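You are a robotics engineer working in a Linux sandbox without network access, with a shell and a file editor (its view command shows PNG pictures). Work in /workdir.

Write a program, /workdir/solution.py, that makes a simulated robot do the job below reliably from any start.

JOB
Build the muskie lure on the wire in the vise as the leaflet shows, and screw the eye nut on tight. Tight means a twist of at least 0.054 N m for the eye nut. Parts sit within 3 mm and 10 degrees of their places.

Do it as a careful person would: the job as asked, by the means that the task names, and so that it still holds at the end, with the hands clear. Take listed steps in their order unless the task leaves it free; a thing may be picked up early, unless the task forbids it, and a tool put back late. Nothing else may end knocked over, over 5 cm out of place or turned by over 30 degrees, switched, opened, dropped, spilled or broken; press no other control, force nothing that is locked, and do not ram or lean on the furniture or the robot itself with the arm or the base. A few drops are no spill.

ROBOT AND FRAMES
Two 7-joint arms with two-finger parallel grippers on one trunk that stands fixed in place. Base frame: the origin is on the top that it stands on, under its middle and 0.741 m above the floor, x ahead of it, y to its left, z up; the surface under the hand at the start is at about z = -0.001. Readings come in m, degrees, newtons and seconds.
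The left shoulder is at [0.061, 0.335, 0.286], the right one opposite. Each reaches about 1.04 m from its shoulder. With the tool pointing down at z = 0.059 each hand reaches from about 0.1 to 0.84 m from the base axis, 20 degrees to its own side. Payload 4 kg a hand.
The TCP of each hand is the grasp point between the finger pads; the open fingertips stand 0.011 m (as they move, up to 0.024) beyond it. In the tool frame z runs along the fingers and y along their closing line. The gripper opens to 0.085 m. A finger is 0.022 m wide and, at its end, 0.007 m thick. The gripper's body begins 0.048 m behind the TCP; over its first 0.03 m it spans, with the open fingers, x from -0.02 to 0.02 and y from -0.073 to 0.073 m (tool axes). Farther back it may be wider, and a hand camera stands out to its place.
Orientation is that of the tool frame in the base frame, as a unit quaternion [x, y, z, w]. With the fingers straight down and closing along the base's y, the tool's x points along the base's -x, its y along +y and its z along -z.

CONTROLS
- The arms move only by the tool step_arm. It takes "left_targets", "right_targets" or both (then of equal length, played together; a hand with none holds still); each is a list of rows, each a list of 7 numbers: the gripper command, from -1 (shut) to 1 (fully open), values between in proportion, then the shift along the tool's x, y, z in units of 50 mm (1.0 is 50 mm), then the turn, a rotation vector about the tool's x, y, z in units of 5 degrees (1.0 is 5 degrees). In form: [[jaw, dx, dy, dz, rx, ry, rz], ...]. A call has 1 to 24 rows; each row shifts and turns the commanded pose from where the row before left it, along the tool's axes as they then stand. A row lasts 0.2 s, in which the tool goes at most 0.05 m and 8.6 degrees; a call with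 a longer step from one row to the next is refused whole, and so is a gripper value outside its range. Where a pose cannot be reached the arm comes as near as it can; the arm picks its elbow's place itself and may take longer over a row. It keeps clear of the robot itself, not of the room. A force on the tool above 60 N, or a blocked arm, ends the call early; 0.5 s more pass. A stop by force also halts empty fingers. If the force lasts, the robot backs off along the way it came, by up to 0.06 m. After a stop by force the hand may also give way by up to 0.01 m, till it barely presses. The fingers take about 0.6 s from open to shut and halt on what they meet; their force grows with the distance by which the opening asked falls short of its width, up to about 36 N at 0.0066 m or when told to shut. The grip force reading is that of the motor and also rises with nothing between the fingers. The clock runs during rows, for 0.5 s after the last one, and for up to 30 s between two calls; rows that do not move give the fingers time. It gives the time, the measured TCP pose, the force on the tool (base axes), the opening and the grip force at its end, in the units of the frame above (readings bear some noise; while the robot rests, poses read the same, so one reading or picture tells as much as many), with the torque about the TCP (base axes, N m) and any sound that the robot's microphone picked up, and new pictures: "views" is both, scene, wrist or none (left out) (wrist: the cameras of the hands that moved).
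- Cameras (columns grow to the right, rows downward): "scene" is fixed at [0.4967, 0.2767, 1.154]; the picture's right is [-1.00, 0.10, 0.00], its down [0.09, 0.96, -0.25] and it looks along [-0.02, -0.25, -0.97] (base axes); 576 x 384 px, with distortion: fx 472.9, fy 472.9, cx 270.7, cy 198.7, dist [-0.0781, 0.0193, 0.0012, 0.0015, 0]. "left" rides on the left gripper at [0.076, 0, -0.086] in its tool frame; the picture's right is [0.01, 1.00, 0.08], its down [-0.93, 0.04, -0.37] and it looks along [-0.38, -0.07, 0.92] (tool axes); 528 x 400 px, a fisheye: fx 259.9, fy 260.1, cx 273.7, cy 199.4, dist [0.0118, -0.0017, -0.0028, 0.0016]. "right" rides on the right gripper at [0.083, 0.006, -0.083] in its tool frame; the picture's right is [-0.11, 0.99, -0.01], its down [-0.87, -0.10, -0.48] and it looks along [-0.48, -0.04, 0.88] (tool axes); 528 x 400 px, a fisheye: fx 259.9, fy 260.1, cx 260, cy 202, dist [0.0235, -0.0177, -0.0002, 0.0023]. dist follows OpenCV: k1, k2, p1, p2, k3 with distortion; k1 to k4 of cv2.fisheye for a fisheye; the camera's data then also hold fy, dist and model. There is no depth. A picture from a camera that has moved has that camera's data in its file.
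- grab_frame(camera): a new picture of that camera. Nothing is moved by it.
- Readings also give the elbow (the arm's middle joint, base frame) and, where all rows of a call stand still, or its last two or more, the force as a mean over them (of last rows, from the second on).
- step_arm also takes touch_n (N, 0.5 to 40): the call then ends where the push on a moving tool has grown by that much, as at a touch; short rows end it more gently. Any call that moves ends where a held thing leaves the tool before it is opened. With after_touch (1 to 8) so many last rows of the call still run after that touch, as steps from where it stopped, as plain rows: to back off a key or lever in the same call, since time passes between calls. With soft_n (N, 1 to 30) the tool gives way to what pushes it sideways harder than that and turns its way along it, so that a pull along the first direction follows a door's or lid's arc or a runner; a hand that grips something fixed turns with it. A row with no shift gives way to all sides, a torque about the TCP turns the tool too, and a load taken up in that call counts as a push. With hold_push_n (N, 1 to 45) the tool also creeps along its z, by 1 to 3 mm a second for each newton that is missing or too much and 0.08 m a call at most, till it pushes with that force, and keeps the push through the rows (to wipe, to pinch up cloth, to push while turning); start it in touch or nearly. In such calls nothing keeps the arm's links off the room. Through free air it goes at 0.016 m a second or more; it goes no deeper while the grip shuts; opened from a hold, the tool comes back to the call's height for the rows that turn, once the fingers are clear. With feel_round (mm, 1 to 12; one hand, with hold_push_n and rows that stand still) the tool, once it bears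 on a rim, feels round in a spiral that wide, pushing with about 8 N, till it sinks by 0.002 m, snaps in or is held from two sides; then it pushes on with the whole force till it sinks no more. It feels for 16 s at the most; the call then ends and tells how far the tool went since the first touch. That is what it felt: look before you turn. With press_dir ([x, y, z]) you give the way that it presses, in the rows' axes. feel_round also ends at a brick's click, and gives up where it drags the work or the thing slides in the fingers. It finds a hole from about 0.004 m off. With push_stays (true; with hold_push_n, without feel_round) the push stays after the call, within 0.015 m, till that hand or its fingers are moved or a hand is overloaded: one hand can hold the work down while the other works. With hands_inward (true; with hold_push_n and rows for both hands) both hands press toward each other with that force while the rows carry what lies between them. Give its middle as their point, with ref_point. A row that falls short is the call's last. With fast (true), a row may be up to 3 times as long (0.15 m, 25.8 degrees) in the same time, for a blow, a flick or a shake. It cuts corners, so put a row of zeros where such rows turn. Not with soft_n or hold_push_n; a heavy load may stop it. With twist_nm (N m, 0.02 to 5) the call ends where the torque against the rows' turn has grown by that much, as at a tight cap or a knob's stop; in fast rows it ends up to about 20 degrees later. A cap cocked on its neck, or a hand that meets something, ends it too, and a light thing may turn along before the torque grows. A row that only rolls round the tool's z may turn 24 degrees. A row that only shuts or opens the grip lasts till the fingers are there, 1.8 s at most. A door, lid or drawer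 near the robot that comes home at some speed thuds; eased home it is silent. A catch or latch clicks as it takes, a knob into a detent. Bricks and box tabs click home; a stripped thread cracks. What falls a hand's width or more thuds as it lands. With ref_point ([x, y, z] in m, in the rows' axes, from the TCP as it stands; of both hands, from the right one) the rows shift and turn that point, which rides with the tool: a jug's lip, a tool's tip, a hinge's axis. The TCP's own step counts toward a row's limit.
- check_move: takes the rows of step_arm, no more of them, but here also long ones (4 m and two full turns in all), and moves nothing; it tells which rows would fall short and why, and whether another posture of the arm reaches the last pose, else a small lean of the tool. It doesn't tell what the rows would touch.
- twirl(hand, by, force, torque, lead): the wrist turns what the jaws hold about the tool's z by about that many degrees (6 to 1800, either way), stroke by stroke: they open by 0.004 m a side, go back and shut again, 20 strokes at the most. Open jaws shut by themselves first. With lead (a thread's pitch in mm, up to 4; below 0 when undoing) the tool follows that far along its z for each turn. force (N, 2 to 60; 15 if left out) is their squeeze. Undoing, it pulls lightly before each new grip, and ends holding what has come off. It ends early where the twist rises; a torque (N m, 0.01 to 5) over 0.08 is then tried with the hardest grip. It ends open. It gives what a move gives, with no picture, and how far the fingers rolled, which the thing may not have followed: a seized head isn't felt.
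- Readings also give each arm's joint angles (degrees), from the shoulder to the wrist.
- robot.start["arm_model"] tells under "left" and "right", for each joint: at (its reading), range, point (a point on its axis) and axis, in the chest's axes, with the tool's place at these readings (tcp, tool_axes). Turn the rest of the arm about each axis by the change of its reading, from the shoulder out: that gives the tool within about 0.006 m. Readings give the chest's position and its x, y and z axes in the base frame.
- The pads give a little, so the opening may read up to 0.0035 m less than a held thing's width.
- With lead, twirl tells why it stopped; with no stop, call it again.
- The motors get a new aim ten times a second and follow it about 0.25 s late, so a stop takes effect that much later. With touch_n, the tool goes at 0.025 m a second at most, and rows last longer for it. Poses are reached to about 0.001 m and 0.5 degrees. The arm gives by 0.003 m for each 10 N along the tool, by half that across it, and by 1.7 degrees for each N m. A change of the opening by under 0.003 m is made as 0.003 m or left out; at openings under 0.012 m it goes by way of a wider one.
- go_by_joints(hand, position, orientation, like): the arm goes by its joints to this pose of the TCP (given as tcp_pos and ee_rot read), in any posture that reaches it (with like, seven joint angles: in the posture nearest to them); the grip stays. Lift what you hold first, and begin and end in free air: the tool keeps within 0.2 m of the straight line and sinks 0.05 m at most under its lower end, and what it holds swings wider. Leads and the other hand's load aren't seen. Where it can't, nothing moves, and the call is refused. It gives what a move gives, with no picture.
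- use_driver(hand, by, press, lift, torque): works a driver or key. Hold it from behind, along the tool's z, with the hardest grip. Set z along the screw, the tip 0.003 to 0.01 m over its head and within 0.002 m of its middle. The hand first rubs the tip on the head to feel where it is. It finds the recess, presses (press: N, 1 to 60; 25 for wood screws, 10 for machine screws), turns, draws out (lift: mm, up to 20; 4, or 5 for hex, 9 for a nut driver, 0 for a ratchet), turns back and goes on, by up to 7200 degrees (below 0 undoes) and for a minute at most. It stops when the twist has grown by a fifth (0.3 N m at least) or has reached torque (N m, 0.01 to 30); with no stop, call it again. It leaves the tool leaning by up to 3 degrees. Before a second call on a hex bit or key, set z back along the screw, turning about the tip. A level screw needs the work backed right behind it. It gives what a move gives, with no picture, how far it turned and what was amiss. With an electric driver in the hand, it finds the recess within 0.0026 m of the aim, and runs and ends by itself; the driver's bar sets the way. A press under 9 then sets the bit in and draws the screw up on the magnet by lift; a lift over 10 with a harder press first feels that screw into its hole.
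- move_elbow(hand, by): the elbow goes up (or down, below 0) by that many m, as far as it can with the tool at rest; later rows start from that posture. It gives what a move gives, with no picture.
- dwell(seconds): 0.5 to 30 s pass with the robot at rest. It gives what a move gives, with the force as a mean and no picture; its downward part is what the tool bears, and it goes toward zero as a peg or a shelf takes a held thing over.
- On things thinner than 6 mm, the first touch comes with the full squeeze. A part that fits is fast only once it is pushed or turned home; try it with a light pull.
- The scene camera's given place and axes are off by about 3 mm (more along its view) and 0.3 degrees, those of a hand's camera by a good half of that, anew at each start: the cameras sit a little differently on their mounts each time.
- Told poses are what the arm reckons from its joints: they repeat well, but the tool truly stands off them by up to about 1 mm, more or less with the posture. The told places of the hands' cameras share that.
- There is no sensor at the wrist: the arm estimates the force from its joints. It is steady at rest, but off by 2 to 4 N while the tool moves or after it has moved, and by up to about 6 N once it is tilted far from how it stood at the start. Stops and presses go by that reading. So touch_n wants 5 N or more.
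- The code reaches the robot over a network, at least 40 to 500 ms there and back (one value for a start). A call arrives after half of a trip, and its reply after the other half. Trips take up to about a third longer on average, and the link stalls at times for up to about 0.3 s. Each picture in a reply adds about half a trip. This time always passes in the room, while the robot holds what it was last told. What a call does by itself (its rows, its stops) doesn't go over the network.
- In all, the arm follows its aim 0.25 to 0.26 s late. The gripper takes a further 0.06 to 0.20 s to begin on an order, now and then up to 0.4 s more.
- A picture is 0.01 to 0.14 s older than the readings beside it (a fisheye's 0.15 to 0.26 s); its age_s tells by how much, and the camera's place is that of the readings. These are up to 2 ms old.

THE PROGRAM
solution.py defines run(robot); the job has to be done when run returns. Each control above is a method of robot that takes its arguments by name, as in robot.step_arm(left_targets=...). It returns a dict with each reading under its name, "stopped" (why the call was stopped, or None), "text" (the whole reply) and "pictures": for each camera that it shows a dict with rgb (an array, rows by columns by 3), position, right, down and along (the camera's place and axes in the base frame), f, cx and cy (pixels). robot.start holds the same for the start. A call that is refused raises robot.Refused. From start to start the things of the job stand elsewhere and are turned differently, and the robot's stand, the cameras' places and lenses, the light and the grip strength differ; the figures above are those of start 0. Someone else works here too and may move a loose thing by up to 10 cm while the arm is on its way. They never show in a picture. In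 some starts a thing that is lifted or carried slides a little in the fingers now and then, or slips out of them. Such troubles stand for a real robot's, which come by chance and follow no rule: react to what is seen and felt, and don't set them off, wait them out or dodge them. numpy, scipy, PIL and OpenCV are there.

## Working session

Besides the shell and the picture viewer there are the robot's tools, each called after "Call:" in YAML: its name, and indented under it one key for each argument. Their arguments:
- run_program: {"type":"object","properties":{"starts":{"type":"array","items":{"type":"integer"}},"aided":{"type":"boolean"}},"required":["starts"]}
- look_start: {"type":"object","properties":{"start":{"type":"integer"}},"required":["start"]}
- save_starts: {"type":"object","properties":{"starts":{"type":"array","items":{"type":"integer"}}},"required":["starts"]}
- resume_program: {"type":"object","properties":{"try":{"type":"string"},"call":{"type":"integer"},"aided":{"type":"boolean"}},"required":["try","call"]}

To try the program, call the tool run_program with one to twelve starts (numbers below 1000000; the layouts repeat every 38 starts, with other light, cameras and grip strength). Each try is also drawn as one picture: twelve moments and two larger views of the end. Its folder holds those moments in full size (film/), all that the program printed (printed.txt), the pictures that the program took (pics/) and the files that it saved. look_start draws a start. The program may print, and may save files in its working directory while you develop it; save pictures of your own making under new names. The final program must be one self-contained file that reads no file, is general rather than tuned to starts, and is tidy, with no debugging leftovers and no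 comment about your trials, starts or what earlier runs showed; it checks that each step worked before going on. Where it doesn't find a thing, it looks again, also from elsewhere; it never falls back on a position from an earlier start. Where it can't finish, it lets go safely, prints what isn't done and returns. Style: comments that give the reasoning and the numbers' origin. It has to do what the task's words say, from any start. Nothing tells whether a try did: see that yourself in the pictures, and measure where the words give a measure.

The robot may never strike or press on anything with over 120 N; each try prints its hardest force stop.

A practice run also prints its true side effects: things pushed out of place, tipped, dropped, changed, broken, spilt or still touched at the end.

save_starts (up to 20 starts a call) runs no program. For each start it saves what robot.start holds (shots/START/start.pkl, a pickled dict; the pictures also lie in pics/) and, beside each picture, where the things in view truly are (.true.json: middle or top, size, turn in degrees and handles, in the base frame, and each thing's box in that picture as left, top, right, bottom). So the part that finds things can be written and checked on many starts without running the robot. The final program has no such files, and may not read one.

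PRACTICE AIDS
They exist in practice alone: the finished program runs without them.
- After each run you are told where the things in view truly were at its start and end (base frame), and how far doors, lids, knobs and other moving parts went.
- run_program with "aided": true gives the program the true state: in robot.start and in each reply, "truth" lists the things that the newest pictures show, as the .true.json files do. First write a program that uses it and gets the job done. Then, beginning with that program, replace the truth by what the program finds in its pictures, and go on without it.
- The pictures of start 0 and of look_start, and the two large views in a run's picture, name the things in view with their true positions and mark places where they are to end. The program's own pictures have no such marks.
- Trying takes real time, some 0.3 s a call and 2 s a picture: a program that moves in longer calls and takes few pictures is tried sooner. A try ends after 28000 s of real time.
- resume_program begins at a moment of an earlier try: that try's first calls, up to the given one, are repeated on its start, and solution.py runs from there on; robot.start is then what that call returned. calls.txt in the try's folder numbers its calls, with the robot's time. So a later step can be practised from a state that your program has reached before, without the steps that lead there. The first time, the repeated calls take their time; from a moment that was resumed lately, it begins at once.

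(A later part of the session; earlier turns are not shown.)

```bash
cd /workdir && cat src/7_plan.py
```

```text
# ---------------------------------------------------------------- planning
STAND_OFF = 0.04   # from here a part shows whole over the fingertips
SWAY = 0.02        # to either side; seen from both, the wire's distance is good to half a millimetre
AWKWARD = 10       # cost of a plan from which a second grip is worth the trouble
TILTS = (0, 12, -12, 25, -25, 35, -35, 44, -44, 53, 57, 61, 70)   # beyond them the hand meets the table


class Bite(NamedTuple):
    """How far a part goes in from the pads' lower side and from their tips, and how much wider
    than it the jaws come down, in millimetres; and how far the hand leans sideways."""
    inside: float
    deep: float
    play: float
    cost: float
    roll: float = 0


FULL_BITE = Bite(11, 11, 7, 0)   # the pads are 22 mm wide
# For tight corners. A negative `inside` counts from the other side; 2.5 mm still hold 10 N.
SMALL_BITES = [Bite(11, 11, 4, 1), Bite(11, 3, 4, 2), Bite(3.5, 11, 4, 2), Bite(-3.5, 11, 4, 2),
               *(Bite(inside, 2.5, 4, 4 + abs(roll) / 2, roll) for roll in (0, 12, -12) for inside in (2.5, -2.5))]


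class Grip(NamedTuple):
    """A way to take a part."""
    arm: Arm
    heading: float   # as for `pointing`, but counted from the heading that is square to the part
    tilt: float
    pinch: int
    bite: Bite
    cost: float = np.inf
    joints: np.ndarray = None   # over the part


class Way(NamedTuple):
    """A way onto the wire: the joint angles over it, the part's yaw and where it is let go."""
    cost: float
    joints: np.ndarray
    yaw: float
    height: float


def cheapest(plans):
    return min(plans, key=lambda plan: plan.cost, default=None)


def grasp_of(part, grip):
    """The tool's pose on a part. The part goes as deep between the pads as the bite asks and
    as their lowest corner leaves room for."""
    square = np.cross(part.pose[:3, 2] + (0.01, 0, 0), UP)
    if part.kind.is_flat:
        square = part.pose[:3, part.across.argmax()]
    tool = frame(part.pinch(grip.pinch)) @ pointing(bearing(square) + 90 + grip.heading, grip.tilt)
    tool = tool @ turn("x", grip.bite.roll)
    steep = np.sqrt(abs(tool[2, 0:3:2]) + 1e-6)   # the steeper edge can keep the wider margin
    room = (tool[2, 3] - part.bottom) / MM
    inside, deep = MM * np.clip(room / steep.sum() / steep, 1.5, np.abs(grip.bite[:2]))
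    side = np.sign(grip.bite.inside) * (1 if grip.tilt >= 0 else -1)
    across = apply(inv(tool), part.points)[:, 1]
    return tool @ shift(side * (11 * MM - inside), (across.min() + across.max()) / 2, deep - fingertip(part.width))


def span_of(part, tool, bite=FULL_BITE):
    """The opening with which the jaws pass a part."""
    return min(np.ptp(part.points @ tool[:3, 1]) + bite.play * MM, OPEN)


def skew_of(part, tool):
    """Degrees between the closing line and the lines along which a part can be squeezed."""
    return np.degrees(np.arccos(min(norm(tool[:3, 1] @ part.pose[:3, :3] * np.floor(part.across)), 1)))


def squeezed(part, tool, pinch):
    """A part in the tool frame once the pads have centred it and turned it to suit them."""
    across, part = part.across, part.moved_by(inv(tool))
    taken = part.pose[:3, :3] @ unit(part.pose[1, :3] * across)
    swing = Rotation.from_quat([*np.cross(taken, (0, 1, 0)), 1 + taken[1]]).as_matrix()
    return part.moved_by(frame(part.pinch(pinch) * (1, 0, 1), swing) @ frame(-part.pinch(pinch)))


def upright_tilt(held):
    """The tool's tilt at which a held part stands upright."""
    return np.degrees(np.arctan2(held.pose[0, 2], -held.pose[2, 2]))


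def layings(held):
    """The cost, the part's lean and the tool's tilt for each rest to which a swing about the closing
    line can bring a held part. On its head or its edge it is of no use, and would have to be taken again."""
    tilts = np.arange(min(TILTS) - 5, max(TILTS) + 2)
    ups = (pointing(0, tilts) @ held.pose)[:, 2, :3].clip(-1, 1)
    for lean in held.kind.rests:
        misfits = abs(np.degrees(np.arccos(ups[:, 2])) - lean) + 50 * abs(ups[:, 1]) * (held.kind is NUT)
        tilt, useless = tilts[misfits.argmin()], lean == 180 or (lean and held.kind in PROPELLERS)
        if misfits.min() < 25 and tilts[0] < tilt < tilts[-1]:
            yield 20 * bool(useless) + ((tilt - 8) / 50) ** 4, lean, tilt


def holding_at(held, place, yaw):
    """The tool's pose that has a held part upright with its lower mouth at a place."""
    return frame(place) @ turn("z", yaw) @ inv(held.pose)


class Planner(Scene):
    """Chooses the arm, the grip and the way for each part, by trying them all on the boxes."""

    def __init__(self, robot):
        super().__init__(robot)
        self.misses = []   # grasps that did not work, and are tried again only for want of others

    def way_in(self, grasp):
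        """Poses from over the loose things to a grasp."""
        near = grasp @ shift(z=-STAND_OFF)
        return [shift(z=max(self.bench.table + OVER_PARTS + 0.05 - near[2, 3], 0.02)) @ near, near, grasp]

    def rated(self, part, grip, obstacles):
        """The grip with its cost and joint angles. The pads may touch what the part lies on."""
        grasp = grasp_of(part, grip)
        hand = np.vstack([hand_boxes(span_of(part, grasp, grip.bite)), finger_boxes(part.width)[:2]])
        lifted = [shift(z=0.12) @ grasp] if part.bottom < self.bench.table + SEAT_HEIGHT * MM else []
        over_surface = shift(z=1.5 * MM + max(self.bench.depth_of(part.points, 5 * MM), 0))
        cost, joints = grip.arm.reach(self.way_in(over_surface @ grasp) + lifted, hand, obstacles)
        cost += grip.bite.cost + 2 * (grip.pinch > 0) + skew_of(part, grasp) / (1 if part.is_on_edge else 6)
        cost += 4 * sum(are_close(grasp, miss, 0.015, 20) for miss in self.misses)
        return grip._replace(cost=cost, joints=joints)

    def grips(self, part, but, pinch=0, bite=FULL_BITE, step=15, tilts=TILTS):
        """All grips of one style with which a part can be taken and lifted."""
        for arm in self.arms.values():
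            obstacles = arm.obstacles(but=but)
            for heading, tilt in itertools.product(range(0, 360, step), tilts):
                grip = self.rated(part, Grip(arm, heading, tilt, pinch, bite), obstacles)
                if grip.joints is not None:
                    yield grip

    def any_grip(self, part):
        """The safest grip for merely moving a part, or None. One that has to be turned over needs
        a tilted grip, or the hand could not swing far enough to lay it down."""
        def with_swing(grip):
            laying = min(layings(squeezed(part, grasp_of(part, grip), grip.pinch)), default=[100])
            return grip._replace(cost=grip.cost + abs(grip.tilt) / 25 + laying[0])

        best = None
        for pinch, bite in itertools.product(range(len(part.kind.pinches)), [FULL_BITE, *SMALL_BITES]):
            if best is None or best.cost > bite.cost + 2 * (pinch > 0) + 3:
                grips = self.grips(part, part, pinch, bite, tilts=TILTS if bite.inside > 0 else range(-12, 13, 3))
                best = cheapest([*map(with_swing, grips), *[best] * bool(best)])
        return best

    def ways(self, arm, held, but=None):
        """All ways to put a held part onto the wire. It is led down as far as the hand can go."""
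        obstacles, hand = arm.obstacles(but=but), hand_boxes(span_of(held, np.eye(4)))
        tip, seat = self.bench.tip, self.place_of(len(self.stack)).pose
        falls = np.minimum((0.002, 0.018, 0.035, 0.05, 0.09, 0.13), max(tip[2] - 0.008 - seat[2, 3], 0))
        for yaw in bearing(seat[:3, 0]) + np.arange(0, 360, 180 if held.kind in PROPELLERS else 15):
            for fall in np.unique(falls):
                poses = [holding_at(held, (*tip[:2], z), yaw)
                         for z in np.linspace(tip[2] + 0.025, seat[2, 3] + fall, 3)]
                sways = [poses[0] @ shift(y=y) for y in (0, -SWAY, SWAY)] * (held.kind is NUT)
                cost, joints = arm.reach([*sways, *poses, poses[-1] @ shift(z=-STAND_OFF)], hand, obstacles)
                if joints is not None:
                    yield Way(cost + (fall / 0.04) ** 2, joints, yaw, seat[2, 3] + fall)
                    if cost < 3:
                        break

    def best_grip(self, part, known_ways):
        """The grip that does best on the table, on the way and at the wire, or None. The ways
        at the wire depend only on how the part is turned in the hand, so they are kept."""
        plans = []
        for grip in [] if part.is_propped or part.is_on_edge else self.grips(part, part):
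            grasp = grasp_of(part, grip)
            held = squeezed(part, grasp, grip.pinch)
            tilt = upright_tilt(held)
            if skew_of(part, grasp) < 20 and abs(tilt) < 95:
                key = grip.arm, round(tilt / 3), grip.heading % 180 * part.kind.is_flat
                if key not in known_ways:
                    known_ways[key] = list(self.ways(grip.arm, held, but=part))
                off = abs(tilt - part.kind.best_tilt) / 25
                cost = grip.cost + (4 * off ** 2 if part.kind is NUT else off)
                plans += [grip._replace(cost=cost + way.cost + 2 * way_cost(grip.joints, way.joints))
                          for way in known_ways[key]]
        return min(plans, key=lambda grip: grip.cost + way_cost(grip.arm.joints, grip.joints) / 2, default=None)

    def blade_grip(self, propeller, goal):
        """A grip whose jaws pass a blade of a propeller on the wire and stand in line with `goal`,
        and the stand-in for that blade on which it is reckoned; or None, None. Only the pads' upper
        corner takes it, two thirds of the way out, which keeps them off the parts above."""
        bite = Bite(-5, 4, (span_of(propeller, goal.pose) - span_of(goal, goal.pose)) / MM + FULL_BITE.play, 0)
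        blades = [goal.moved_by(frame(end * goal.kind.length / 3 * goal.model[:3, 0])) for end in (1, -1)]
        return min(((grip, blade) for blade in blades for grip in self.grips(blade, propeller, bite=bite, step=180)),
                   key=lambda plan: plan[0].cost + plan[0].arm.parked, default=(None, None))

    def is_shut_in_later(self, part):
        """Whether the lure, as it will stand at this part's turn, overhangs it or leaves no easy grip."""
        lure = [self.place_of(number) for number in range(LURE.index(part.kind))]
        if not lure or norm(part.middle[:2] - self.bench.tip[:2]) > 0.1:
            return False
        column = np.array([shift(z=z) @ part.hull for z in np.arange(0, 0.25, 0.01)])
        if gap(column, np.array([other.hull for other in lure])) < 3 * MM:
            return True
        stack, self.stack = self.stack, lure
        easy = any(grip.cost < AWKWARD / 2 for grip in self.grips(part, part))
        self.stack = stack
        return not easy

    def free_spots(self):
        """Places with a hand's room round them, the handiest for both arms first. The table ends
        0.23 m before the vise and 0.75 m beside it, and tins stand in its back corner."""
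        obstacles, chosen = self.obstacles()[1:], []
        spots = apply(self.bench.middle, lattice(np.arange(-0.11, 0.3, 0.02), np.arange(-0.5, 0.5, 0.02), [0]))
        for spot in sorted(spots.reshape(-1, 3), key=lambda spot: norm(spot[:2] - (0.42, 0))):
            if (len(chosen) < 5 and all(norm(spot - other) > 0.12 for other in chosen)
                    and gap(frame(spot) @ box(20, 20, (0, 200))[None], obstacles) > 0.045):
                chosen.append(spot)
        return chosen

    def plan_setting_down(self, arm):
        """The held part where it is best laid for its next grip, and the joint angles over that."""
        held, known_ways, plans = arm.held, {}, []
        obstacles, hand = arm.obstacles(), hand_boxes(arm.opening + 0.008)
        is_next = held.kind is LURE[len(self.stack)]
        for spot in self.free_spots():
            for strain, lean, tilt in layings(held):
                onward, lying = None, held.moved_by(pointing(0, tilt))
                tipping = (lean - lean_of(lying.pose)) * unit(np.cross(UP, lying.pose[:3, 2]))
                for heading in range(0, 360, 30):
                    there = lying.moved_by(turn("z", heading) @ moved(np.eye(4), (0, 0, 0, *tipping)))
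                    there = there.moved_by(frame(spot - (*there.middle[:2], there.bottom)))
                    tool = there.pose @ inv(held.pose)
                    # Pads that reach lower than the part let it fall the last few millimetres.
                    tool = shift(z=np.clip(spot[2] - heights_of(tool @ hand)[0].min(), 0, 0.015) + 2 * MM) @ tool
                    cost, joints = arm.reach([shift(z=0.13) @ tool, *self.way_in(tool)], hand, obstacles)
                    if joints is not None:
                        if onward is None or held.kind.is_flat or lean:
                            grip = is_next and self.best_grip(there, known_ways)
                            onward = grip.cost if grip else 50 * is_next + held.kind.rests.index(lean) * 4
                        plans.append((2 * onward + strain + cost + way_cost(arm.joints, joints), there, tool, joints))
            if any(plan[0] < 2 * AWKWARD for plan in plans):
                break
        if not plans:
            raise Trouble(f"there is no place to lay the {held.kind.name} down")
        return min(plans, key=lambda plan: plan[0])[1:]
```

```bash
cd /workdir && cat src/8_job.py
```

```text
# ---------------------------------------------------------------- doing the job
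DOUBT = 0.004    # heights from the cameras and the arm's own error add up to this at the worst
ASKEW = 5        # degrees, half of what a propeller is allowed
EYE_SPAN = 0.035   # the jaws pass the nut's 22 mm eye however it is turned
TWIST = 0.1      # N m; well over the 0.054 asked, and enough for twirl to use its hardest grip
PITCH = 0.5      # mm a turn, of the M3 thread on the wire
ATTEMPTS = 8
# Where to try for the tip, in mm away from the camera and across: pictures leave most doubt in
# depth, and the steps are as far as a countersink reaches.
PROBES = [(0, 0), (0, 0), (2.2, 0), (-2.2, 0), (0, 2.2), (0, -2.2), (4.4, 0), (-4.4, 0)]


class Job(Planner):
    def __init__(self, robot):
        super().__init__(robot)
        self.vacant = []   # parts that a close look did not find where they were thought to lie

    # ---- taking and laying down

    def relocate(self, views, part):
        """Take a part's pose anew from close views. The newest has to show it: it may have been moved."""
        spread = (2, 2, 1.5, *[5 * part.is_propped] * 2, 6, 1)
        seen = fitted(views, part, spread, (6, 4, 3, 2))
        score = likeness(views[-1:], seen)[0]
        # One view from above hardly tells how a round part stands, so that is doubted only if it fits badly.
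        if len(views) == 1 and (part.kind.is_flat or score < 0.6):
            score, seen = likeliest([(score + 0.03, seen), match(views, self.bench, part.kind, part.middle)])
        if score < FITS:
            self.vacant = [part]
            raise Trouble(f"the {part.kind.name} is not where it was seen")
        part.pose = seen.pose

    def approach(self, part, grip):
        """Look at a part from above and from near by; tells whether the grip still suits it."""
        arm, views = grip.arm, []
        self.misses.append(grasp_of(part, grip))   # till the part is lifted
        arm.grip(span_of(part, grasp_of(part, grip), grip.bite))
        self.go(arm, grip.joints)
        for stage in range(2):
            planned = grasp_of(part, grip)
            arm.move(self.way_in(planned)[stage])
            views.append(arm.look())
            self.relocate(views, part)
            if norm(part.middle - self.bench.vise[:3, 3]) < 0.09:
                self.sight_wire([view.without(part) for view in views])
            if (not are_close(planned, grasp_of(part, grip), 0.012, 15)
                    or self.rated(part, grip, arm.obstacles(but=part)).joints is None):
                arm.move(self.way_in(planned)[0])
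                return False
        return True

    def pick(self, part, grip):
        """Small parts give the pads only a few millimetres, so the pads feel for the surface,
        which also tells the part's true height, and a last look centres them."""
        arm, grasp = grip.arm, grasp_of(part, grip)
        arm.move(shift(z=DOUBT) @ grasp @ shift(z=-0.018), step=0.012)
        if arm.feel_to(shift(z=DOUBT) @ grasp):
            raise Trouble(f"the hand met something on its way down to the {part.kind.name}")
        room = arm.pad_corners[:, 2].min() - part.bottom
        landed = arm.ease_to(shift(z=-DOUBT - (room + 2 * MM) * (room < 0.013)) @ arm.pose)
        if landed and room < 0.013 and not self.bench.is_by_step(np.vstack([arm.pad_corners, part.points])):
            part.pose = shift(z=np.clip(arm.pad_corners[:, 2].min() - part.bottom, -DOUBT, DOUBT)) @ part.pose
        part.pose = fitted([arm.look()], part, (1.2, 1.2, 0.3, 0, 0, 3, 0), (4, 3, 2)).pose
        # The tips advance as the jaws shut, which must not drive them into the surface.
        advance = (fingertip(arm.opening) - fingertip(part.width)) * arm.pose[2, 2] * landed
        grasp = grasp_of(part, grip)
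        grasp[2, 3] = arm.pose[2, 3] + advance
        if not are_close(grasp, arm.pose, 0.8 * MM, 3):
            arm.move(shift(z=2 * MM) @ arm.pose, shift(z=2 * MM) @ grasp, grasp)
        arm.grip(0)
        arm.held = squeezed(part, arm.pose, grip.pinch)
        self.loose.remove(part)
        self.check_jaws(arm)
        arm.move(shift(z=0.01) @ arm.pose, step=0.004)
        arm.rise()
        self.check_jaws(arm)
        self.misses.pop()

    def set_down(self, arm):
        part, down, joints = self.plan_setting_down(arm)
        arm.travel(joints)
        arm.move(shift(z=DOUBT + 2 * MM) @ down, step=0.02)
        self.check_jaws(arm)
        arm.ease_to(shift(z=-2 * DOUBT) @ down)
        arm.let_go()
        self.loose.append(part)
        arm.move(*self.way_in(shift(z=MM) @ arm.pose)[::-1], step=0.015)

    def move_aside(self, part):
        """Lay a part where there is room. If it is hemmed in by others, those go first."""
        for _ in range(ATTEMPTS):
            near = sorted((other for other in self.loose if norm(other.middle - part.middle) < 0.1),
                          key=lambda other: norm(other.middle - part.middle))
            moved_part, grip = next(((other, grip) for other in near if (grip := self.any_grip(other))), (None, None))
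            if grip is None:
                break
            if self.approach(moved_part, grip):
                self.pick(moved_part, grip)
                self.set_down(grip.arm)
                if moved_part is part:
                    return
        raise Trouble(f"no arm can take the {part.kind.name}")

    def make_room(self):
        """Parts that the growing lure would shut in are moved while they can be."""
        for part in list(self.loose):
            if part in self.loose and self.is_shut_in_later(part):
                self.move_aside(part)

    def check_jaws(self, arm):
        if arm.opening < 2 * MM:
            raise Trouble(f"the jaws are shut without the {arm.held.kind.name}")

    # ---- threading

    def take_aim(self, arm, views):
        """See how the part sits in the jaws by now, and give the tip's place in the same views."""
        self.check_jaws(arm)
        share, held = fit_in_hand(views, arm.held)
        if share < FITS or abs(arm.opening - held.moved_by(arm.pose).width) > 3.5 * MM:
            raise Trouble(f"the {held.kind.name} does not sit squarely in the jaws")
        arm.held = held
        return self.sight_wire([view.without(held.moved_by(view.tool)) for view in views])

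    def hover(self, arm):
        """Bring the held part over the wire; gives its way and the tip. If it has slid in the jaws
        meanwhile, the way is chosen anew."""
        for _ in range(3):
            planned = arm.held.pose
            way = min(self.ways(arm, arm.held), default=None,
                      key=lambda way: way.cost + 2 * way_cost(arm.joints, way.joints))
            if way is None:
                break
            arm.travel(way.joints)
            over, views = arm.pose, []
            for aside in (-SWAY, SWAY, 0) if arm.held.kind is NUT else (0,):
                arm.move(over @ shift(y=aside))
                views.append(arm.look())
            tip = self.take_aim(arm, views)
            if are_close(planned, arm.held.pose, 4 * MM, 5):
                return way, tip
        raise Trouble(f"the {arm.held.kind.name} can't be brought onto the wire as it is held")

    def find_tip(self, arm, way, tip):
        """Lower the held part till the tip is inside it. If it lands on its rim, look again and
        try beside that. The nut lands either way, so a picture has to tell how far it has sunk."""
        for aside in MM * np.array(PROBES):
            aim = tip + apply(turn("z", bearing(arm.pose[:3, 1]) + 90), (*aside, 0))
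            touch = holding_at(arm.held, aim, way.yaw)
            arm.move(shift(z=0.007) @ touch, step=0.01)
            arm.move(shift(z=0.003) @ touch)
            landed = arm.ease_to(shift(z=-0.007) @ touch)
            self.check_jaws(arm)
            if not landed and arm.held.kind is not NUT:
                return
            view = arm.look()
            tip = self.take_aim(arm, [view])
            # Measured square to the line of sight, so that an error in depth does not count.
            sight = unit(tip - view.eye)
            proud = ((arm.pose @ arm.held.pose)[:3, 3] - tip + NUT_MOUTH * MM * UP) @ unit(UP - sight[2] * sight)
            if landed and arm.held.kind is NUT and -NUT_MOUTH < proud / MM < 0.55 * NUT_MOUTH:
                return
            arm.move(shift(z=0.012) @ arm.pose)
        raise Trouble(f"the {arm.held.kind.name} does not go onto the wire")

    def thread(self, arm):
        kind = arm.held.kind
        way, tip = self.hover(arm)
        self.find_tip(arm, way, tip)
        fall = (arm.pose @ arm.held.pose)[2, 3] - way.height
        if kind is not NUT and fall > 2 * MM:
            arm.feel_to(shift(z=-fall) @ arm.pose, step=0.008, newtons=12)
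        arm.let_go()
        arm.move(arm.pose @ shift(z=-STAND_OFF), step=0.015)
        seated = self.note_if_seated([arm.look()], FITS)
        arm.rise()
        if not seated:
            raise Trouble(f"the {kind.name} does not show in its place on the wire")

    def put_on(self, number):
        """Thread one part. If no grip leads well onto the wire, it is first laid down where it
        can be taken better, and each time that happens a worse grip will do."""
        if len(self.stack) > number:
            return
        limit = AWKWARD
        for _ in range(ATTEMPTS):
            part = next((part for part in self.loose[::-1] if part.kind is LURE[number]), None)
            if part is None:
                raise Trouble(f"the {LURE[number].name} is not to be seen")
            grip = self.best_grip(part, {})
            if grip is None or grip.cost > limit:
                self.move_aside(part)
                limit *= 3
            elif self.approach(part, grip):
                self.pick(part, grip)
                return self.thread(grip.arm)
        raise Trouble(f"no grip on the {LURE[number].name} leads onto the wire")

    def askew(self, number):
        return (turn_between(self.bench.vise, self.stack[number].pose)[2] + 90) % 180 - 90

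    def straighten(self, number):
        """A propeller spins freely, and a fall or a touch may turn it. Jaws that close to a blade's
        breadth turn it into line with themselves, by up to 30 degrees at a time. What one squeeze
        leaves over is made up for in the next."""
        aim = self.askew(number)
        for _ in range(ATTEMPTS):
            propeller, askew = self.stack[number], self.askew(number)
            if abs(askew) < ASKEW:
                return
            aim = np.clip(aim - askew, askew - 30, askew + 30)
            grip, blade = self.blade_grip(propeller, propeller.spun(aim - askew))
            if grip is None:
                return
            arm, expected = grip.arm, self.bench.tip
            arm.grip(span_of(blade, blade.pose, grip.bite))
            self.go(arm, grip.joints)
            arm.move(self.way_in(grasp_of(blade, grip))[1])
            over, near, grasp = self.way_in(frame(self.sight_wire([arm.look()]) - expected) @ grasp_of(blade, grip))
            if not arm.feel_to(grasp):
                arm.grip(span_of(blade, blade.pose, grip.bite._replace(play=1)))
                arm.let_go()
            arm.move(near, step=0.015)
            self.stack[number] = fit_on_wire([arm.look()], propeller, self.stack)[1]
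            arm.move(over)
            arm.rise()

    # ---- the nut

    def over_nut(self, arm):
        """Cost, joint angles and grasp for taking the eye by its flats from above, with the wrist
        wound as far back as it goes. The tips reach 6 mm past the eye's middle, short of the collar."""
        nut, plans = self.stack[-1], []
        for heading in (0, 180):
            grasp = frame(nut.pinch(), nut.pose[:3, :3]) @ pointing(heading, 0) @ shift(z=-0.018)
            cost, joints = arm.reach([shift(z=0.03) @ grasp, grasp], hand_boxes(EYE_SPAN), arm.obstacles(but=nut))
            plans.append((cost + (0 if joints is None else joints[6] * JOINT_SIGNS[arm.hand][6] / 40), joints, grasp))
        return min(plans, key=lambda plan: plan[0])

    def stroke(self, arm):
        """Turn the nut by about half a turn; gives the degrees and whether it met its stop. twirl
        feels that well, but opens too little to go back round the eye, so the hand goes back over it."""
        nut, grasp = self.stack[-1], self.over_nut(arm)[2]
        arm.move(shift(z=0.004) @ grasp, step=0.01)
        arm.move(grasp)
        by = float(np.clip(130 - arm.joints[6] * JOINT_SIGNS[arm.hand][6], 60, 240))
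        reply = self.call("twirl", hand=arm.hand, by=by, force=15, torque=TWIST, lead=PITCH)
        rolled, stopped = reply["fingers rolled"], reply["stopped"] or ""
        if "nothing" in stopped:   # the eye is only 4 mm thick, so the jaws' own reading has the last word
            arm.grip(0)
            if arm.opening < 2 * MM:
                self.stack.pop()
                raise Trouble("the eye nut has come off the wire")
        nut.pose = nut.spun(turn_between(arm.pose, grasp)[2]).pose
        nut.pose[2, 3] = max(nut.pose[2, 3] - PITCH * MM * rolled / 360, self.bench.tip[2] - 6 * MM)
        arm.grip(EYE_SPAN)
        arm.move(shift(z=0.03) @ arm.pose)
        return rolled, "torque asked for" in stopped

    def tighten(self):
        """Screw the nut on. A stop counts once a fresh grip meets it again at once."""
        self.put_on(LURE.index(NUT))
        arm = min(self.arms.values(), key=lambda arm: self.over_nut(arm)[0] + 5 * arm.parked)
        arm.grip(EYE_SPAN)
        stopped = False
        for stroke in range(30):   # twice what the 6 turns of thread take
            _, joints, _ = self.over_nut(arm)
            if joints is None:
                raise Trouble("no arm reaches the eye nut from above")
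            self.go(arm, joints)
            if stroke == 0:
                self.sight_wire([arm.look()])
            was_stopped, (rolled, stopped) = stopped, self.stroke(arm)
            if was_stopped and stopped and rolled < 45:
                return
        raise Trouble("the eye nut does not come tight")

    def inspect(self, number):
        """Look at a propeller of the finished lure, and turn it back if it has been brushed."""
        views = self.look_at_lure(number)
        self.sight_wire(views)
        score, propeller = fit_on_wire(views, self.stack[number], self.stack)
        if score < FITS:
            raise Trouble(f"the {propeller.kind.name} does not show in its place on the wire")
        self.stack[number] = propeller
        self.straighten(number)
        if abs(self.askew(number)) > 2 * ASKEW:
            raise Trouble(f"the {propeller.kind.name} does not stand along the vise")

    # ---- when something goes wrong

    def free_hands(self):
        """Get each hand empty and clear of everything. A part that is on the wire stays there."""
        for arm in self.arms.values():
            if arm.held:
                arm.grip(0)
                from_tip = (arm.pose @ arm.held.pose)[:3, 3] - self.bench.tip
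                if arm.opening < 2 * MM or (norm(from_tip[:2]) < 6 * MM and from_tip[2] < -5 * MM):
                    arm.let_go()
            arm.rise()
            if arm.held:
                self.set_down(arm)

    def insist(self, step, *arguments):
        """Do a step. After any trouble, things may lie anywhere, so all are looked for anew."""
        for attempt in range(ATTEMPTS):
            try:
                if attempt:
                    self.free_hands()
                    vacant, self.vacant = self.vacant, []
                    if len(self.stack) < len(LURE):
                        self.find_parts(vacant)
                return step(*arguments)
            except (Trouble, self.robot.Refused) as trouble:
                print(f"At {self.readings['time']:.0f} s: {trouble}.")
        raise Trouble(f"{ATTEMPTS} attempts at one step have failed")

    def build(self):
        self.survey()
        self.insist(self.make_room)
        for number, kind in enumerate(LURE):
            self.insist(self.put_on, number)
            if kind in PROPELLERS:
                self.insist(self.straighten, number)
        self.insist(self.tighten)
        for kind in PROPELLERS:
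            self.insist(self.inspect, LURE.index(kind))

    def retire(self):
        """Leave the hands empty and clear. A part for which no place is found is lowered where
        it is, till it touches."""
        for attempt in range(4):
            try:
                for arm in self.arms.values():
                    if arm.held and attempt >= 2:
                        arm.feel_to(shift(z=self.bench.table - arm.pose[2, 3]) @ arm.pose)
                        arm.let_go()
                self.free_hands()
                for arm in self.arms.values():
                    arm.park()
                return
            except (Trouble, self.robot.Refused) as trouble:
                print(f"While the hands withdraw: {trouble}.")


def run(robot):
    job = Job(robot)
    try:
        job.build()
        print("The lure is built and its eye nut is tight.")
    except (Trouble, robot.Refused) as trouble:
        left = ", ".join(kind.name for kind in LURE[len(job.stack):]) or "none"
        print(f"Not done: {trouble}. Parts not on the wire: {left}.")
    if job.bench:
        job.retire()
```

```bash
cd /workdir && cat src/6_arm.py
```

```text
# ---------------------------------------------------------------- moving an arm
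OPEN = 0.085
OVER_PARTS = 0.095   # the body, standing on a board, is the tallest loose thing
STRAINED = 10        # cost of a move by a joint's limit or with a swinging wrist; easy ones cost 0 to 3


def way_cost(start, goal):
    return abs(goal - start).max() / 120


class Arm:
    """One arm. `scene` holds the newest readings and knows what is in the way."""

    def __init__(self, scene, hand):
        self.scene, self.hand = scene, hand
        self.jaw = 1.0
        self.mount_error = np.eye(4)
        self.camera = None    # pose of the camera in the tool frame
        self.held = None      # a Part, with its pose in the tool frame
        self.rest = None      # joint angles at which it is out of the other arm's way

    def reading(self, name):
        return np.array(self.scene.readings[f"{self.hand}_{name}"])

    @property
    def pose(self):
        return frame(self.reading("tcp_pos"), Rotation.from_quat(self.reading("ee_rot")).as_matrix())

    @property
    def joints(self):
        return self.reading("joint angles")

    @property
    def opening(self):
        return float(self.reading("opening"))

    @property
    def parked(self):
        return abs(self.joints - self.rest)[:4].max() < 10

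    @property
    def outfit(self):
        """The hand's boxes and its load's, in the tool frame."""
        return np.array([*hand_boxes(self.opening), *([self.held.hull] if self.held else [])])

    @property
    def pad_corners(self):
        return np.vstack([corners(pad) for pad in self.pose @ finger_boxes(self.opening)[:2]])

    def boxes(self, joints):
        return np.vstack([forward(self.hand, joints)[0] @ hand_boxes(self.opening), link_boxes(self.hand, joints)])

    def obstacles(self, **options):
        """What is in the way once the other arm has parked."""
        other = self.scene.other(self)
        return np.vstack([self.scene.obstacles(**options), other.boxes(other.rest)])

    # ---- straight moves

    def rows(self, goals, step=0.04):
        """Rows from the measured pose through `goals`. Starting from the measured pose makes up
        for whatever the last move fell short."""
        rows, start = [], self.pose
        for goal in goals:
            way, swing = (goal - start)[:3, 3], turn_between(start, goal)
            count = int(max(norm(way) / step, norm(swing) / 8)) + 1
            for k in range(count):
                axes = start[:3, :3] @ Rotation.from_rotvec(swing * k / count, degrees=True).as_matrix()
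                rows.append([self.jaw, *(way @ axes / count / 0.05).tolist(), *(swing / count / 5).tolist()])
            start = goal
        return rows

    def still(self, count):
        return [[self.jaw, 0, 0, 0, 0, 0, 0]] * count

    def play(self, rows, **options):
        """Gives the last reply. Only a guarded move may end early."""
        for first in range(0, len(rows), 24):
            reply = self.scene.call("step_arm", **{f"{self.hand}_targets": rows[first:first + 24]}, **options)
            if reply["stopped"] and "touch_n" not in options:
                raise Trouble(f"the {self.hand} arm was stopped: {reply['stopped']}")
            if reply["stopped"]:
                break
        return reply

    def move(self, *goals, step=0.03):
        self.play(self.rows(goals, step))

    def feel_to(self, goal, step=0.004, newtons=7):
        """Move slowly; tells whether something was touched on the way."""
        return bool(self.play(self.rows([goal], step), touch_n=newtons)["stopped"])

    def ease_to(self, goal):
        """Sink in tiny steps; tells whether the hand landed on something. The arm gives half a
        millimetre to a newton and its readings show that, so 2 mm of lag is a touch of 4 N, finer
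        than the force estimate and too light to shift a part in the fingers."""
        start = self.pose[2, 3]
        rows = self.rows([goal], step=1.3 * MM)
        for done, row in enumerate(rows, 1):
            self.play([row])
            lag = self.pose[2, 3] - start - (goal[2, 3] - start) * done / len(rows)
            if lag > 2 * MM:
                self.move(shift(z=lag) @ self.pose)
                return True
        return False

    def grip(self, opening):
        self.jaw = float(np.clip(2 * opening / OPEN - 1, -1, 1))
        self.scene.call("step_arm", **{f"{self.hand}_targets": self.still(2)})

    def let_go(self):
        self.grip(self.opening + 0.008)
        self.held = None

    def view(self, reply):
        return View(reply["pictures"][self.hand], self.pose, self.opening, self.mount_error)

    def look(self):
        """A picture is a quarter of a second old, so the hand rests first."""
        return self.view(self.play(self.still(2), views="wrist"))

    # ---- choosing postures

    def reach(self, poses, hand, obstacles):
        """How awkward it is to go through `poses` by straight moves, and the joint angles to begin
        with. The cost is infinite where the arm falls short or would touch something."""
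        options = np.array([postures(self.hand, pose) for pose in poses])
        room = joint_room(options).min(axis=0)
        sweeps = np.nan_to_num(abs(np.diff(options, axis=0))).max(axis=(0, 2), initial=0)
        costs = np.maximum(25 - room, 0) / 8 + abs(options[0, :, 2]) / 25 + sweeps / 40
        costs += STRAINED * ((room < 5) | (sweeps > 60))
        costs += np.maximum(abs(options[0, :, 0]) - 100, 0) / 10   # behind the shoulders, the trunk is in the way
        usable = [k for k in np.argsort(costs) if room[k] > 2 and sweeps[k] < 120]
        clearance, tops = np.inf, heights_of(obstacles)[1]
        for pose in poses[::-1] if usable else []:
            # What lies wholly under the hand, as the surface that it picks from, does not count.
            clearance = min(clearance, gap(pose @ hand, obstacles[tops > heights_of(pose @ hand)[0].min()]))
            if clearance < 0.5 * MM:
                return np.inf, None
        best = np.inf, None
        for k in itertools.takewhile(lambda k: costs[k] < best[0], usable):
            beside = min(link_gap(self.hand, joints, obstacles[1:]) for joints in options[:, k])
            if beside > 0 and costs[k] + 8 * np.exp(-beside / 0.008) < best[0]:
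                best = costs[k] + 8 * np.exp(-beside / 0.008), options[0, k]
        return best[0] + 8 * np.exp(-clearance / 0.004), best[1]

    def viewpoint(self, eye, target):
        """Cost and joint angles for looking from `eye` at `target`, over the fingers."""
        wanted = apply(frame(axes=self.camera[:3, :3]) @ turn("x", 8), UP)
        obstacles, best = self.obstacles(in_transit=True), (np.inf, None)
        for heading, tilt in itertools.product(range(0, 360, 20), range(-15, 76, 15)):
            tool = pointing(heading, tilt)
            off = np.degrees(np.arccos(min(unit(target - eye) @ apply(tool, wanted), 1)))
            if off < 25:
                tool[:3, 3] = eye - apply(tool, self.camera[:3, 3])
                cost, joints = self.reach([tool], grown(hand_boxes(OPEN), 0.012), obstacles)
                if joints is not None and cost + off / 15 + way_cost(self.joints, joints) < best[0]:
                    best = cost + off / 15 + way_cost(self.joints, joints), joints
        return best

    # ---- long moves

    def low_routes(self, start, goal):
        """A load keeps near the straight line, and so low over the table, in case it slips out."""
        def drawn_to(place, joints):
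            return least_squares(lambda q: np.append(forward(self.hand, q)[0][:3, 3] - place, (q - joints) / 1500),
                                 np.clip(joints, JOINT_LOW + 3, JOINT_HIGH - 3), bounds=(JOINT_LOW, JOINT_HIGH)).x

        shares = np.linspace(0, 1, int(abs(goal - start).max() / 28) + 2)[1:-1]
        here, there = (forward(self.hand, joints)[0][:3, 3] for joints in (start, goal))
        for lift in (0, 0.04, 0.08, 0.14) if self.held else ():
            yield [start, *(drawn_to(here + share * (there - here) + lift * UP, start + share * (goal - start))
                            for share in shares), goal]

    def route(self, start, goal):
        """Joint angles from `start` to `goal` with straight legs in joint space between them, or None."""
        other = self.scene.other(self)
        obstacles = np.vstack([self.scene.obstacles(in_transit=True), other.boxes(other.joints)])
        hand = self.outfit

        def clearances(joints):
            return (gap(forward(self.hand, joints)[0] @ hand, obstacles),
                    link_gap(self.hand, joints, obstacles[1:]))

        def free(a, b, room):
            steps = np.linspace(a, b, int(abs(a - b).max() / 1.5) + 2)
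            for joints in (*steps[4::8], *steps):
                from_end = min(abs(joints - start).max(), abs(joints - goal).max())
                share = min(from_end / 40, 1)   # the arm needs less room while it leaves or nears an end
                if (clearances(joints) < slack * (1 - share) + room * share).any():
                    return False
            return True

        slack = np.minimum(clearances(start), 0) - 2 * MM   # the boxes are generous, so they may overlap now
        for route in [*self.low_routes(start, goal), [start, goal]]:
            if all(free(a, b, 0.02) for a, b in itertools.pairwise(route)):
                return route
        # Try detours that raise the upper arm and the forearm: short ones, wilder ones, then tighter ones.
        random = self.scene.random
        for room, wild in itertools.product((0.02, 0.005), (5, 15, 30, 50)):
            shares = np.sort(random.random((150, 2, 1)) ** [[2], [0.5]], axis=1)
            vias = start + shares * (goal - start) + wild * random.normal(size=(150, 2, 7)) * (1, .3, .3, .5, 1, 1, 1)
            vias -= random.random((150, 1, 7)) * (0, 20, 0, 35, 0, 0, 0)
            routes = [[start, *pair, goal] for pair in np.clip(vias, JOINT_LOW + 8, JOINT_HIGH - 8)]
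            for route in sorted(routes, key=lambda legs: norm(np.diff(legs, axis=0), axis=1).sum()):
                if all(free(a, b, room) for a, b in itertools.pairwise(route)):
                    return route
        return None

    def swing_to(self, joints):
        """Tells whether the robot took the move."""
        tool = forward(self.hand, joints)[0]
        try:
            reply = self.scene.call("go_by_joints", hand=self.hand, position=tool[:3, 3].tolist(), like=joints.tolist(),
                                    orientation=Rotation.from_matrix(tool[:3, :3]).as_quat().tolist())
        except self.scene.robot.Refused:
            return False
        if reply["stopped"]:
            raise Trouble(f"the {self.hand} arm was stopped: {reply['stopped']}")
        return True

    def travel(self, goal):
        """go_by_joints may stray on a long way, so it gets short pieces. It refuses some that end with
        a straight wrist; they are made longer, or else rows trace the same path."""
        route = self.route(self.joints, goal)
        if route is None and self.rest is not None:   # from high up, most places are easy to get to
            legs = self.route(self.joints, self.rest), self.route(self.rest, goal)
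            route = all(legs) and legs[0] + legs[1][1:]
        if not route:
            raise NoWay(f"the {self.hand} arm finds no free way")
        stops = [joints for a, b in itertools.pairwise(route)
                 for joints in np.linspace(a, b, int(abs(a - b).max() / 50) + 2)[1:]]
        for joints, following in itertools.pairwise([*stops, goal]):
            if not (self.swing_to(joints) or self.swing_to((joints + following) / 2)):
                self.move(*(forward(self.hand, q)[0] for q in np.linspace(self.joints, joints, 9)[1:]))
        if not are_close(self.pose, forward(self.hand, goal)[0], 0.01, 5):
            raise Trouble(f"the {self.hand} arm falls short of its place")

    def rise(self):
        """Up, till the hand and its load are over all loose things and clear of the wire. A hand
        that reaches under something backs out first."""
        bench, pose = self.scene.bench, self.pose
        lift = bench.table + OVER_PARTS + 0.02 - heights_of(pose @ self.outfit)[0].min()
        if norm(pose[:2, 3] - bench.tip[:2]) < 0.07 and pose[2, 3] > bench.table + SEAT_HEIGHT * MM:
            lift = max(lift, bench.tip[2] + 0.065 - pose[2, 3])
        if lift < 0.005:
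            return

        def clearance(start):
            return min(gap(shift(z=z) @ start @ self.outfit, self.scene.obstacles()) for z in np.arange(lift, 0, -0.01))

        backed = pose @ shift(z=-0.04)
        if clearance(pose) < min(clearance(backed), 0) - 2 * MM:
            self.move(backed, step=0.015)
            return self.rise()
        self.move(shift(z=lift) @ pose, step=0.02)

    def choose_rest(self):
        """The hand high over the other arm's reach, and swung outward as far as the wall allows."""
        options = [np.array([heading * SIDE[self.hand], 12, 0, 40, 0, 95, 0]) * JOINT_SIGNS[self.hand]
                   for heading in range(60, -61, -10)]
        self.rest = max(options, key=lambda joints: gap(self.boxes(joints)[:-2], self.scene.obstacles()))

    def park(self):
        if not self.parked:
            self.travel(self.rest)


# ---------------------------------------------------------------- knowing what is where
UNSEEN = box(2000, 2000, (-500, 190))   # keeps the hands over the leaflet till it has been found
# Rings of places to look down on, as (across, along) the table from the vise, each with how far it
# shows the table. The first holds all that was laid out; a dropped part can roll as far as the wall.
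RINGS = [((0.3, 0.48), [(0.1, -0.3), (0.1, -0.1), (0.1, 0.1), (0.1, 0.3),
                        (-0.1, 0.3), (-0.1, 0.1), (-0.1, -0.1), (-0.1, -0.3)]),
         ((0.44, 0.68), [(0, -0.5), (0.3, -0.35), (0.25, 0), (0.3, 0.35), (0, 0.5), (-0.22, 0.2), (-0.22, -0.2)]),
         ((0.56, 0.78), [(0, -0.7), (0.35, -0.6), (0.42, -0.2), (0, -0.2), (0, 0.2), (0.42, 0.2), (0.35, 0.6),
                         (0, 0.7)])]
# Plain parts are sought first; their places are then ruled out for those that could be taken for them.
PLAINEST = [BODY, HEAD, GREEN_BEAD, COPPER_PROPELLER, NUT, BRASS_BEAD, STEEL_PROPELLER]


class Scene:
    """The robot's newest readings and all that its cameras have found."""

    def __init__(self, robot):
        self.robot, self.readings = robot, robot.start
        self.arms = {hand: Arm(self, hand) for hand in SIDE}
        self.random = np.random.default_rng(0)
        self.bench = None
        self.loose = []   # parts that lie about
        self.stack = []   # parts on the wire

    def call(self, control, **arguments):
        self.readings = getattr(self.robot, control)(**arguments)
        return self.readings

    def other(self, arm):
        return next(each for each in self.arms.values() if each is not arm)

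    def obstacles(self, but=None, in_transit=False):
        """All that an arm must not touch, with the table first."""
        boxes = [*(self.bench.boxes() if self.bench else [UNSEEN]), *TRUNK_BOXES, *COLUMN_BOXES,
                 *(grown(part.hull, MM) for part in self.loose + self.stack if part is not but)]
        if in_transit:
            boxes[0] = shift(z=OVER_PARTS) @ boxes[0]
        return np.array(boxes)

    def place_of(self, number):
        """A part of the lure where it belongs. The leaflet's view from above has the propellers
        along the vise."""
        height = SEAT_HEIGHT * MM + sum(kind.height for kind in LURE[:number])
        if LURE[number] is NUT:
            height = (WIRE_HEIGHT - NUT_MOUTH) * MM
        return Part(LURE[number], self.bench.vise @ shift(z=height * self.bench.size), self.bench.size)

    def go(self, arm, joints):
        """Only one arm works at a time."""
        self.other(arm).park()
        arm.travel(joints)

    def first_look(self, views, aside):
        """Both hands look inward, back and far ahead from about their starting height. Together
        with the starting views that shows all within reach, and each camera in three rolls."""
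        for x, heading, tilt in ((0.40, -90, 0), (0.40, 0, 0), (0.56, 0, 45)):
            for arm in sorted(self.arms.values(), key=lambda arm: arm.pose[1, 3] * SIDE[arm.hand]):
                side = SIDE[arm.hand]
                arm.travel(postures(arm.hand, shift(x, aside * side, 0.44) @ pointing(heading * side, tilt))[0])
                views[arm.hand].append(arm.look())

    def correct_cameras(self, views, errors):
        for hand, arm in self.arms.items():
            arm.mount_error = errors[hand] @ arm.mount_error
            arm.camera = arm.mount_error @ inv(views[hand][0].tool) @ views[hand][0].told
            for view in views[hand]:
                view.correct(arm.mount_error)

    def look_from(self, arm, eye, target):
        """A list with the view, or an empty one if the arm can't get its camera there."""
        _, joints = arm.viewpoint(eye, target)
        if joints is None:
            return []
        try:
            self.go(arm, joints)
        except NoWay:
            return []
        return [arm.look()]

    def look_down_on(self, ring):
        """Each hand's views from over the wire's height; the better placed arm takes each spot."""
        def cost(arm, spot):
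            return arm.viewpoint(spot + 0.37 * UP, spot)[0] + 3 * norm(spot - SHOULDER[arm.hand])

        spots = apply(self.bench.middle, [(*spot, 0) for spot in ring])
        chosen = [min(self.arms.values(), key=lambda arm: cost(arm, spot)) for spot in spots]
        return {arm.hand: [view for spot, best in zip(spots, chosen) if best is arm
                           for view in self.look_from(arm, spot + 0.37 * UP, spot)]
                for arm in sorted(self.arms.values(), key=lambda arm: arm.parked)}

    def look_round(self, target, aside, height):
        """Two slanting views of a place, from the handiest sides."""
        over = target * (1, 1, 0) + (self.bench.table + height) * UP
        eyes = [over + apply(turn("z", heading), (aside, 0, 0)) for heading in range(0, 360, 45)]
        options = sorted(itertools.product(self.arms.values(), eyes),
                         key=lambda option: option[0].viewpoint(option[1], target)[0] + 2 * option[0].parked)
        return list(itertools.islice((view for arm, eye in options for view in self.look_from(arm, eye, target)), 2))

    def look_at_lure(self, number):
        return self.look_round(self.place_of(number).middle, 0.19, 0.3)

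    def search(self, views, extent, vacant=()):
        """Add the missing parts that show to the loose ones. A doubtful one gets a closer look."""
        table = Map(views, self.bench, *extent)
        for kind in sorted(self.missing(), key=PLAINEST.index):
            for score, part in table.candidates(kind, [*self.stack, *self.loose, *vacant])[:2]:
                if DOUBTFUL[0] < score < DOUBTFUL[1]:
                    score, part = match(self.look_round(part.middle, 0.08, 0.24) + views, self.bench, kind, part.middle)
                if score > LIKE_ENOUGH:
                    self.loose.append(part)
                    break

    def survey(self):
        """Find the fixed things, how the cameras sit, and the parts."""
        views = {hand: [arm.view(self.robot.start)] for hand, arm in self.arms.items()}
        for aside in (0.16, 0.34):
            self.first_look(views, aside)
            self.correct_cameras(views, {hand: mount_shift(views[hand]) for hand in views})
            bench = Bench(sum(views.values(), []))
            if bench.is_sure:
                break
        else:
            raise Trouble("the vise, the boards or the leaflet are not to be seen")
        self.bench = bench
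        self.correct_cameras(views, bench.refine(views))
        for arm in self.arms.values():
            arm.choose_rest()
        for hand, near in self.look_down_on(RINGS[0][1]).items():
            views[hand] += near
        self.correct_cameras(views, bench.refine(views))
        bench.add_details(sum(views.values(), []))
        self.search(sum(views.values(), []), RINGS[0][0])

    def missing(self):
        """Kinds of the parts that are neither on the wire nor known to lie about."""
        return list((Counter(LURE) - Counter(part.kind for part in self.stack + self.loose)).elements())

    def find_parts(self, vacant):
        """Look for all loose parts anew, in ever wider rings, but not where `vacant` ones were."""
        views, found = [], []
        for (extent, ring), enough in zip(RINGS, (0.6, 0.45, 0.3)):
            views += sum(self.look_down_on(ring).values(), [])
            self.loose = found
            self.search(views, extent, vacant)
            # The next one may have slipped onto the wire: the likelier, the more table is without it.
            if LURE[len(self.stack)] in self.missing():
                self.note_if_seated(self.look_at_lure(len(self.stack)), enough)
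            if not self.missing():
                return

    def sight_wire(self, views):
        """The wire's tip as these views show it. Each posture of an arm is off by its own
        millimetre, so the place is taken anew before each approach."""
        share, offset = fit_lure(views, self.bench, self.stack)
        offset = offset * (share > FITS)
        self.bench.vise = shift(*offset[:2]) @ self.bench.vise
        for part in self.stack:
            part.pose = shift(*offset[:2]) @ part.pose
        return self.bench.tip + offset[2] * UP

    def note_if_seated(self, views, enough):
        """Add the next part to the stack if it shows plainly enough in its place; tells whether it does."""
        score, part = fit_on_wire(views, self.place_of(len(self.stack)), self.stack)
        if score > enough:
            self.stack.append(part)
        return score > enough
```

View /workdir/runs/036_start10000/film.png

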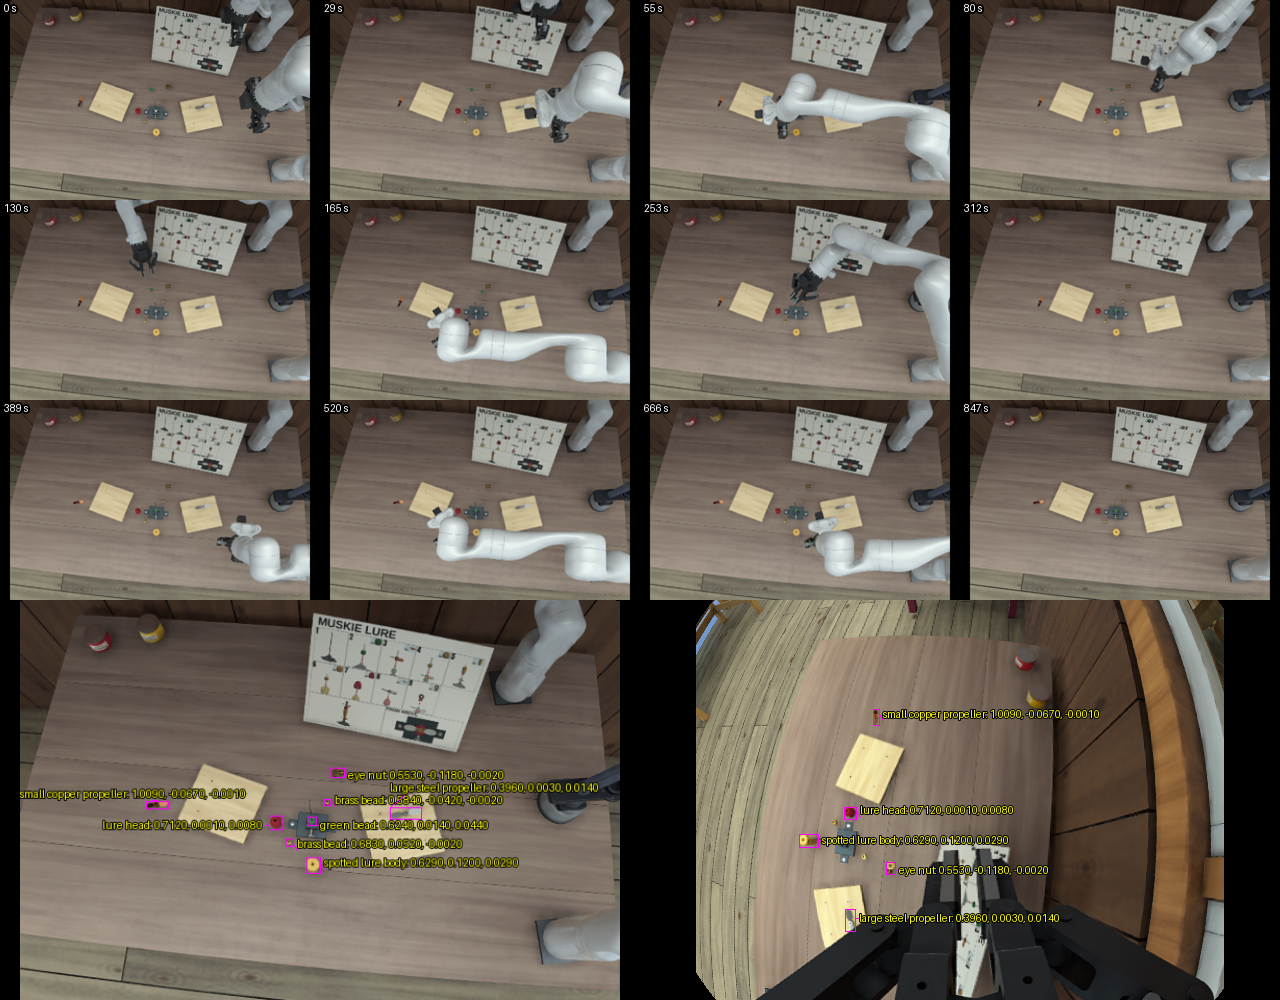

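```bash
cd /workdir && cat runs/036_start10000/printed.txt; ls runs/036_start10000/pics | head -100 | tr '\n' ' '; head -5 runs/036_start10000/calls.txt
```

```text
At 134 s: the green bead is not where it was seen.
At 339 s: the jaws are shut without the copper propeller.
At 390 s: no arm can take the copper propeller.
At 459 s: no arm can take the copper propeller.
At 530 s: no arm can take the copper propeller.
At 599 s: no arm can take the copper propeller.
At 669 s: no arm can take the copper propeller.
At 738 s: no arm can take the copper propeller.
At 810 s: no arm can take the copper propeller.
Not done: 8 attempts at one step have failed. Parts not on the wire: copper propeller, brass bead, spotted body, brass bead, red head, steel propeller, eye nut.
000_left.json 000_left.png 000_right.json 000_right.png 000_scene.json 000_scene.png 004_left.json 004_left.png 008_right.json 008_right.png 012_left.json 012_left.png 016_right.json 016_right.png 020_right.json 020_right.png 024_left.json 024_left.png 029_left.json 029_left.png 032_left.json 032_left.png 035_left.json 035_left.png 043_right.json 043_right.png 046_right.json 046_right.png 048_right.json 048_right.png 053_right.json 053_right.png 060_right.json 060_right.png 062_right.json 062_right.png 067_right.json 067_right.png 069_right.json 069_right.png 072_right.json 072_right.png 074_right.json 074_right.png 080_left.json 080_left.png 083_left.json 083_left.png 085_left.json 085_left.png 091_left.json 091_left.png 093_left.json 093_left.png 103_left.json 103_left.png 110_left.json 110_left.png 123_left.json 123_left.png 137_left.json 137_left.png 148_left.json 148_left.png 165_left.json 165_left.png 177_right.json 177_right.png 179_right.json 179_right.png 188_right.json 188_right.png 198_right.json 198_right.png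 200_right.json 200_right.png 202_right.json 202_right.png 206_right.json 206_right.png 211_left.json 211_left.png 213_left.json 213_left.png 216_left.json 216_left.png 219_left.json 219_left.png 222_left.json 222_left.png 224_left.json 224_left.png 226_left.json 226_left.png 232_right.json 232_right.png 234_right.json 234_right.png 236_right.json 236_right.png 1 3.0 s go_by_joints
2 6.0 s go_by_joints
3 7.2 s step_arm
4 10.4 s go_by_joints
5 13.4 s go_by_joints
```

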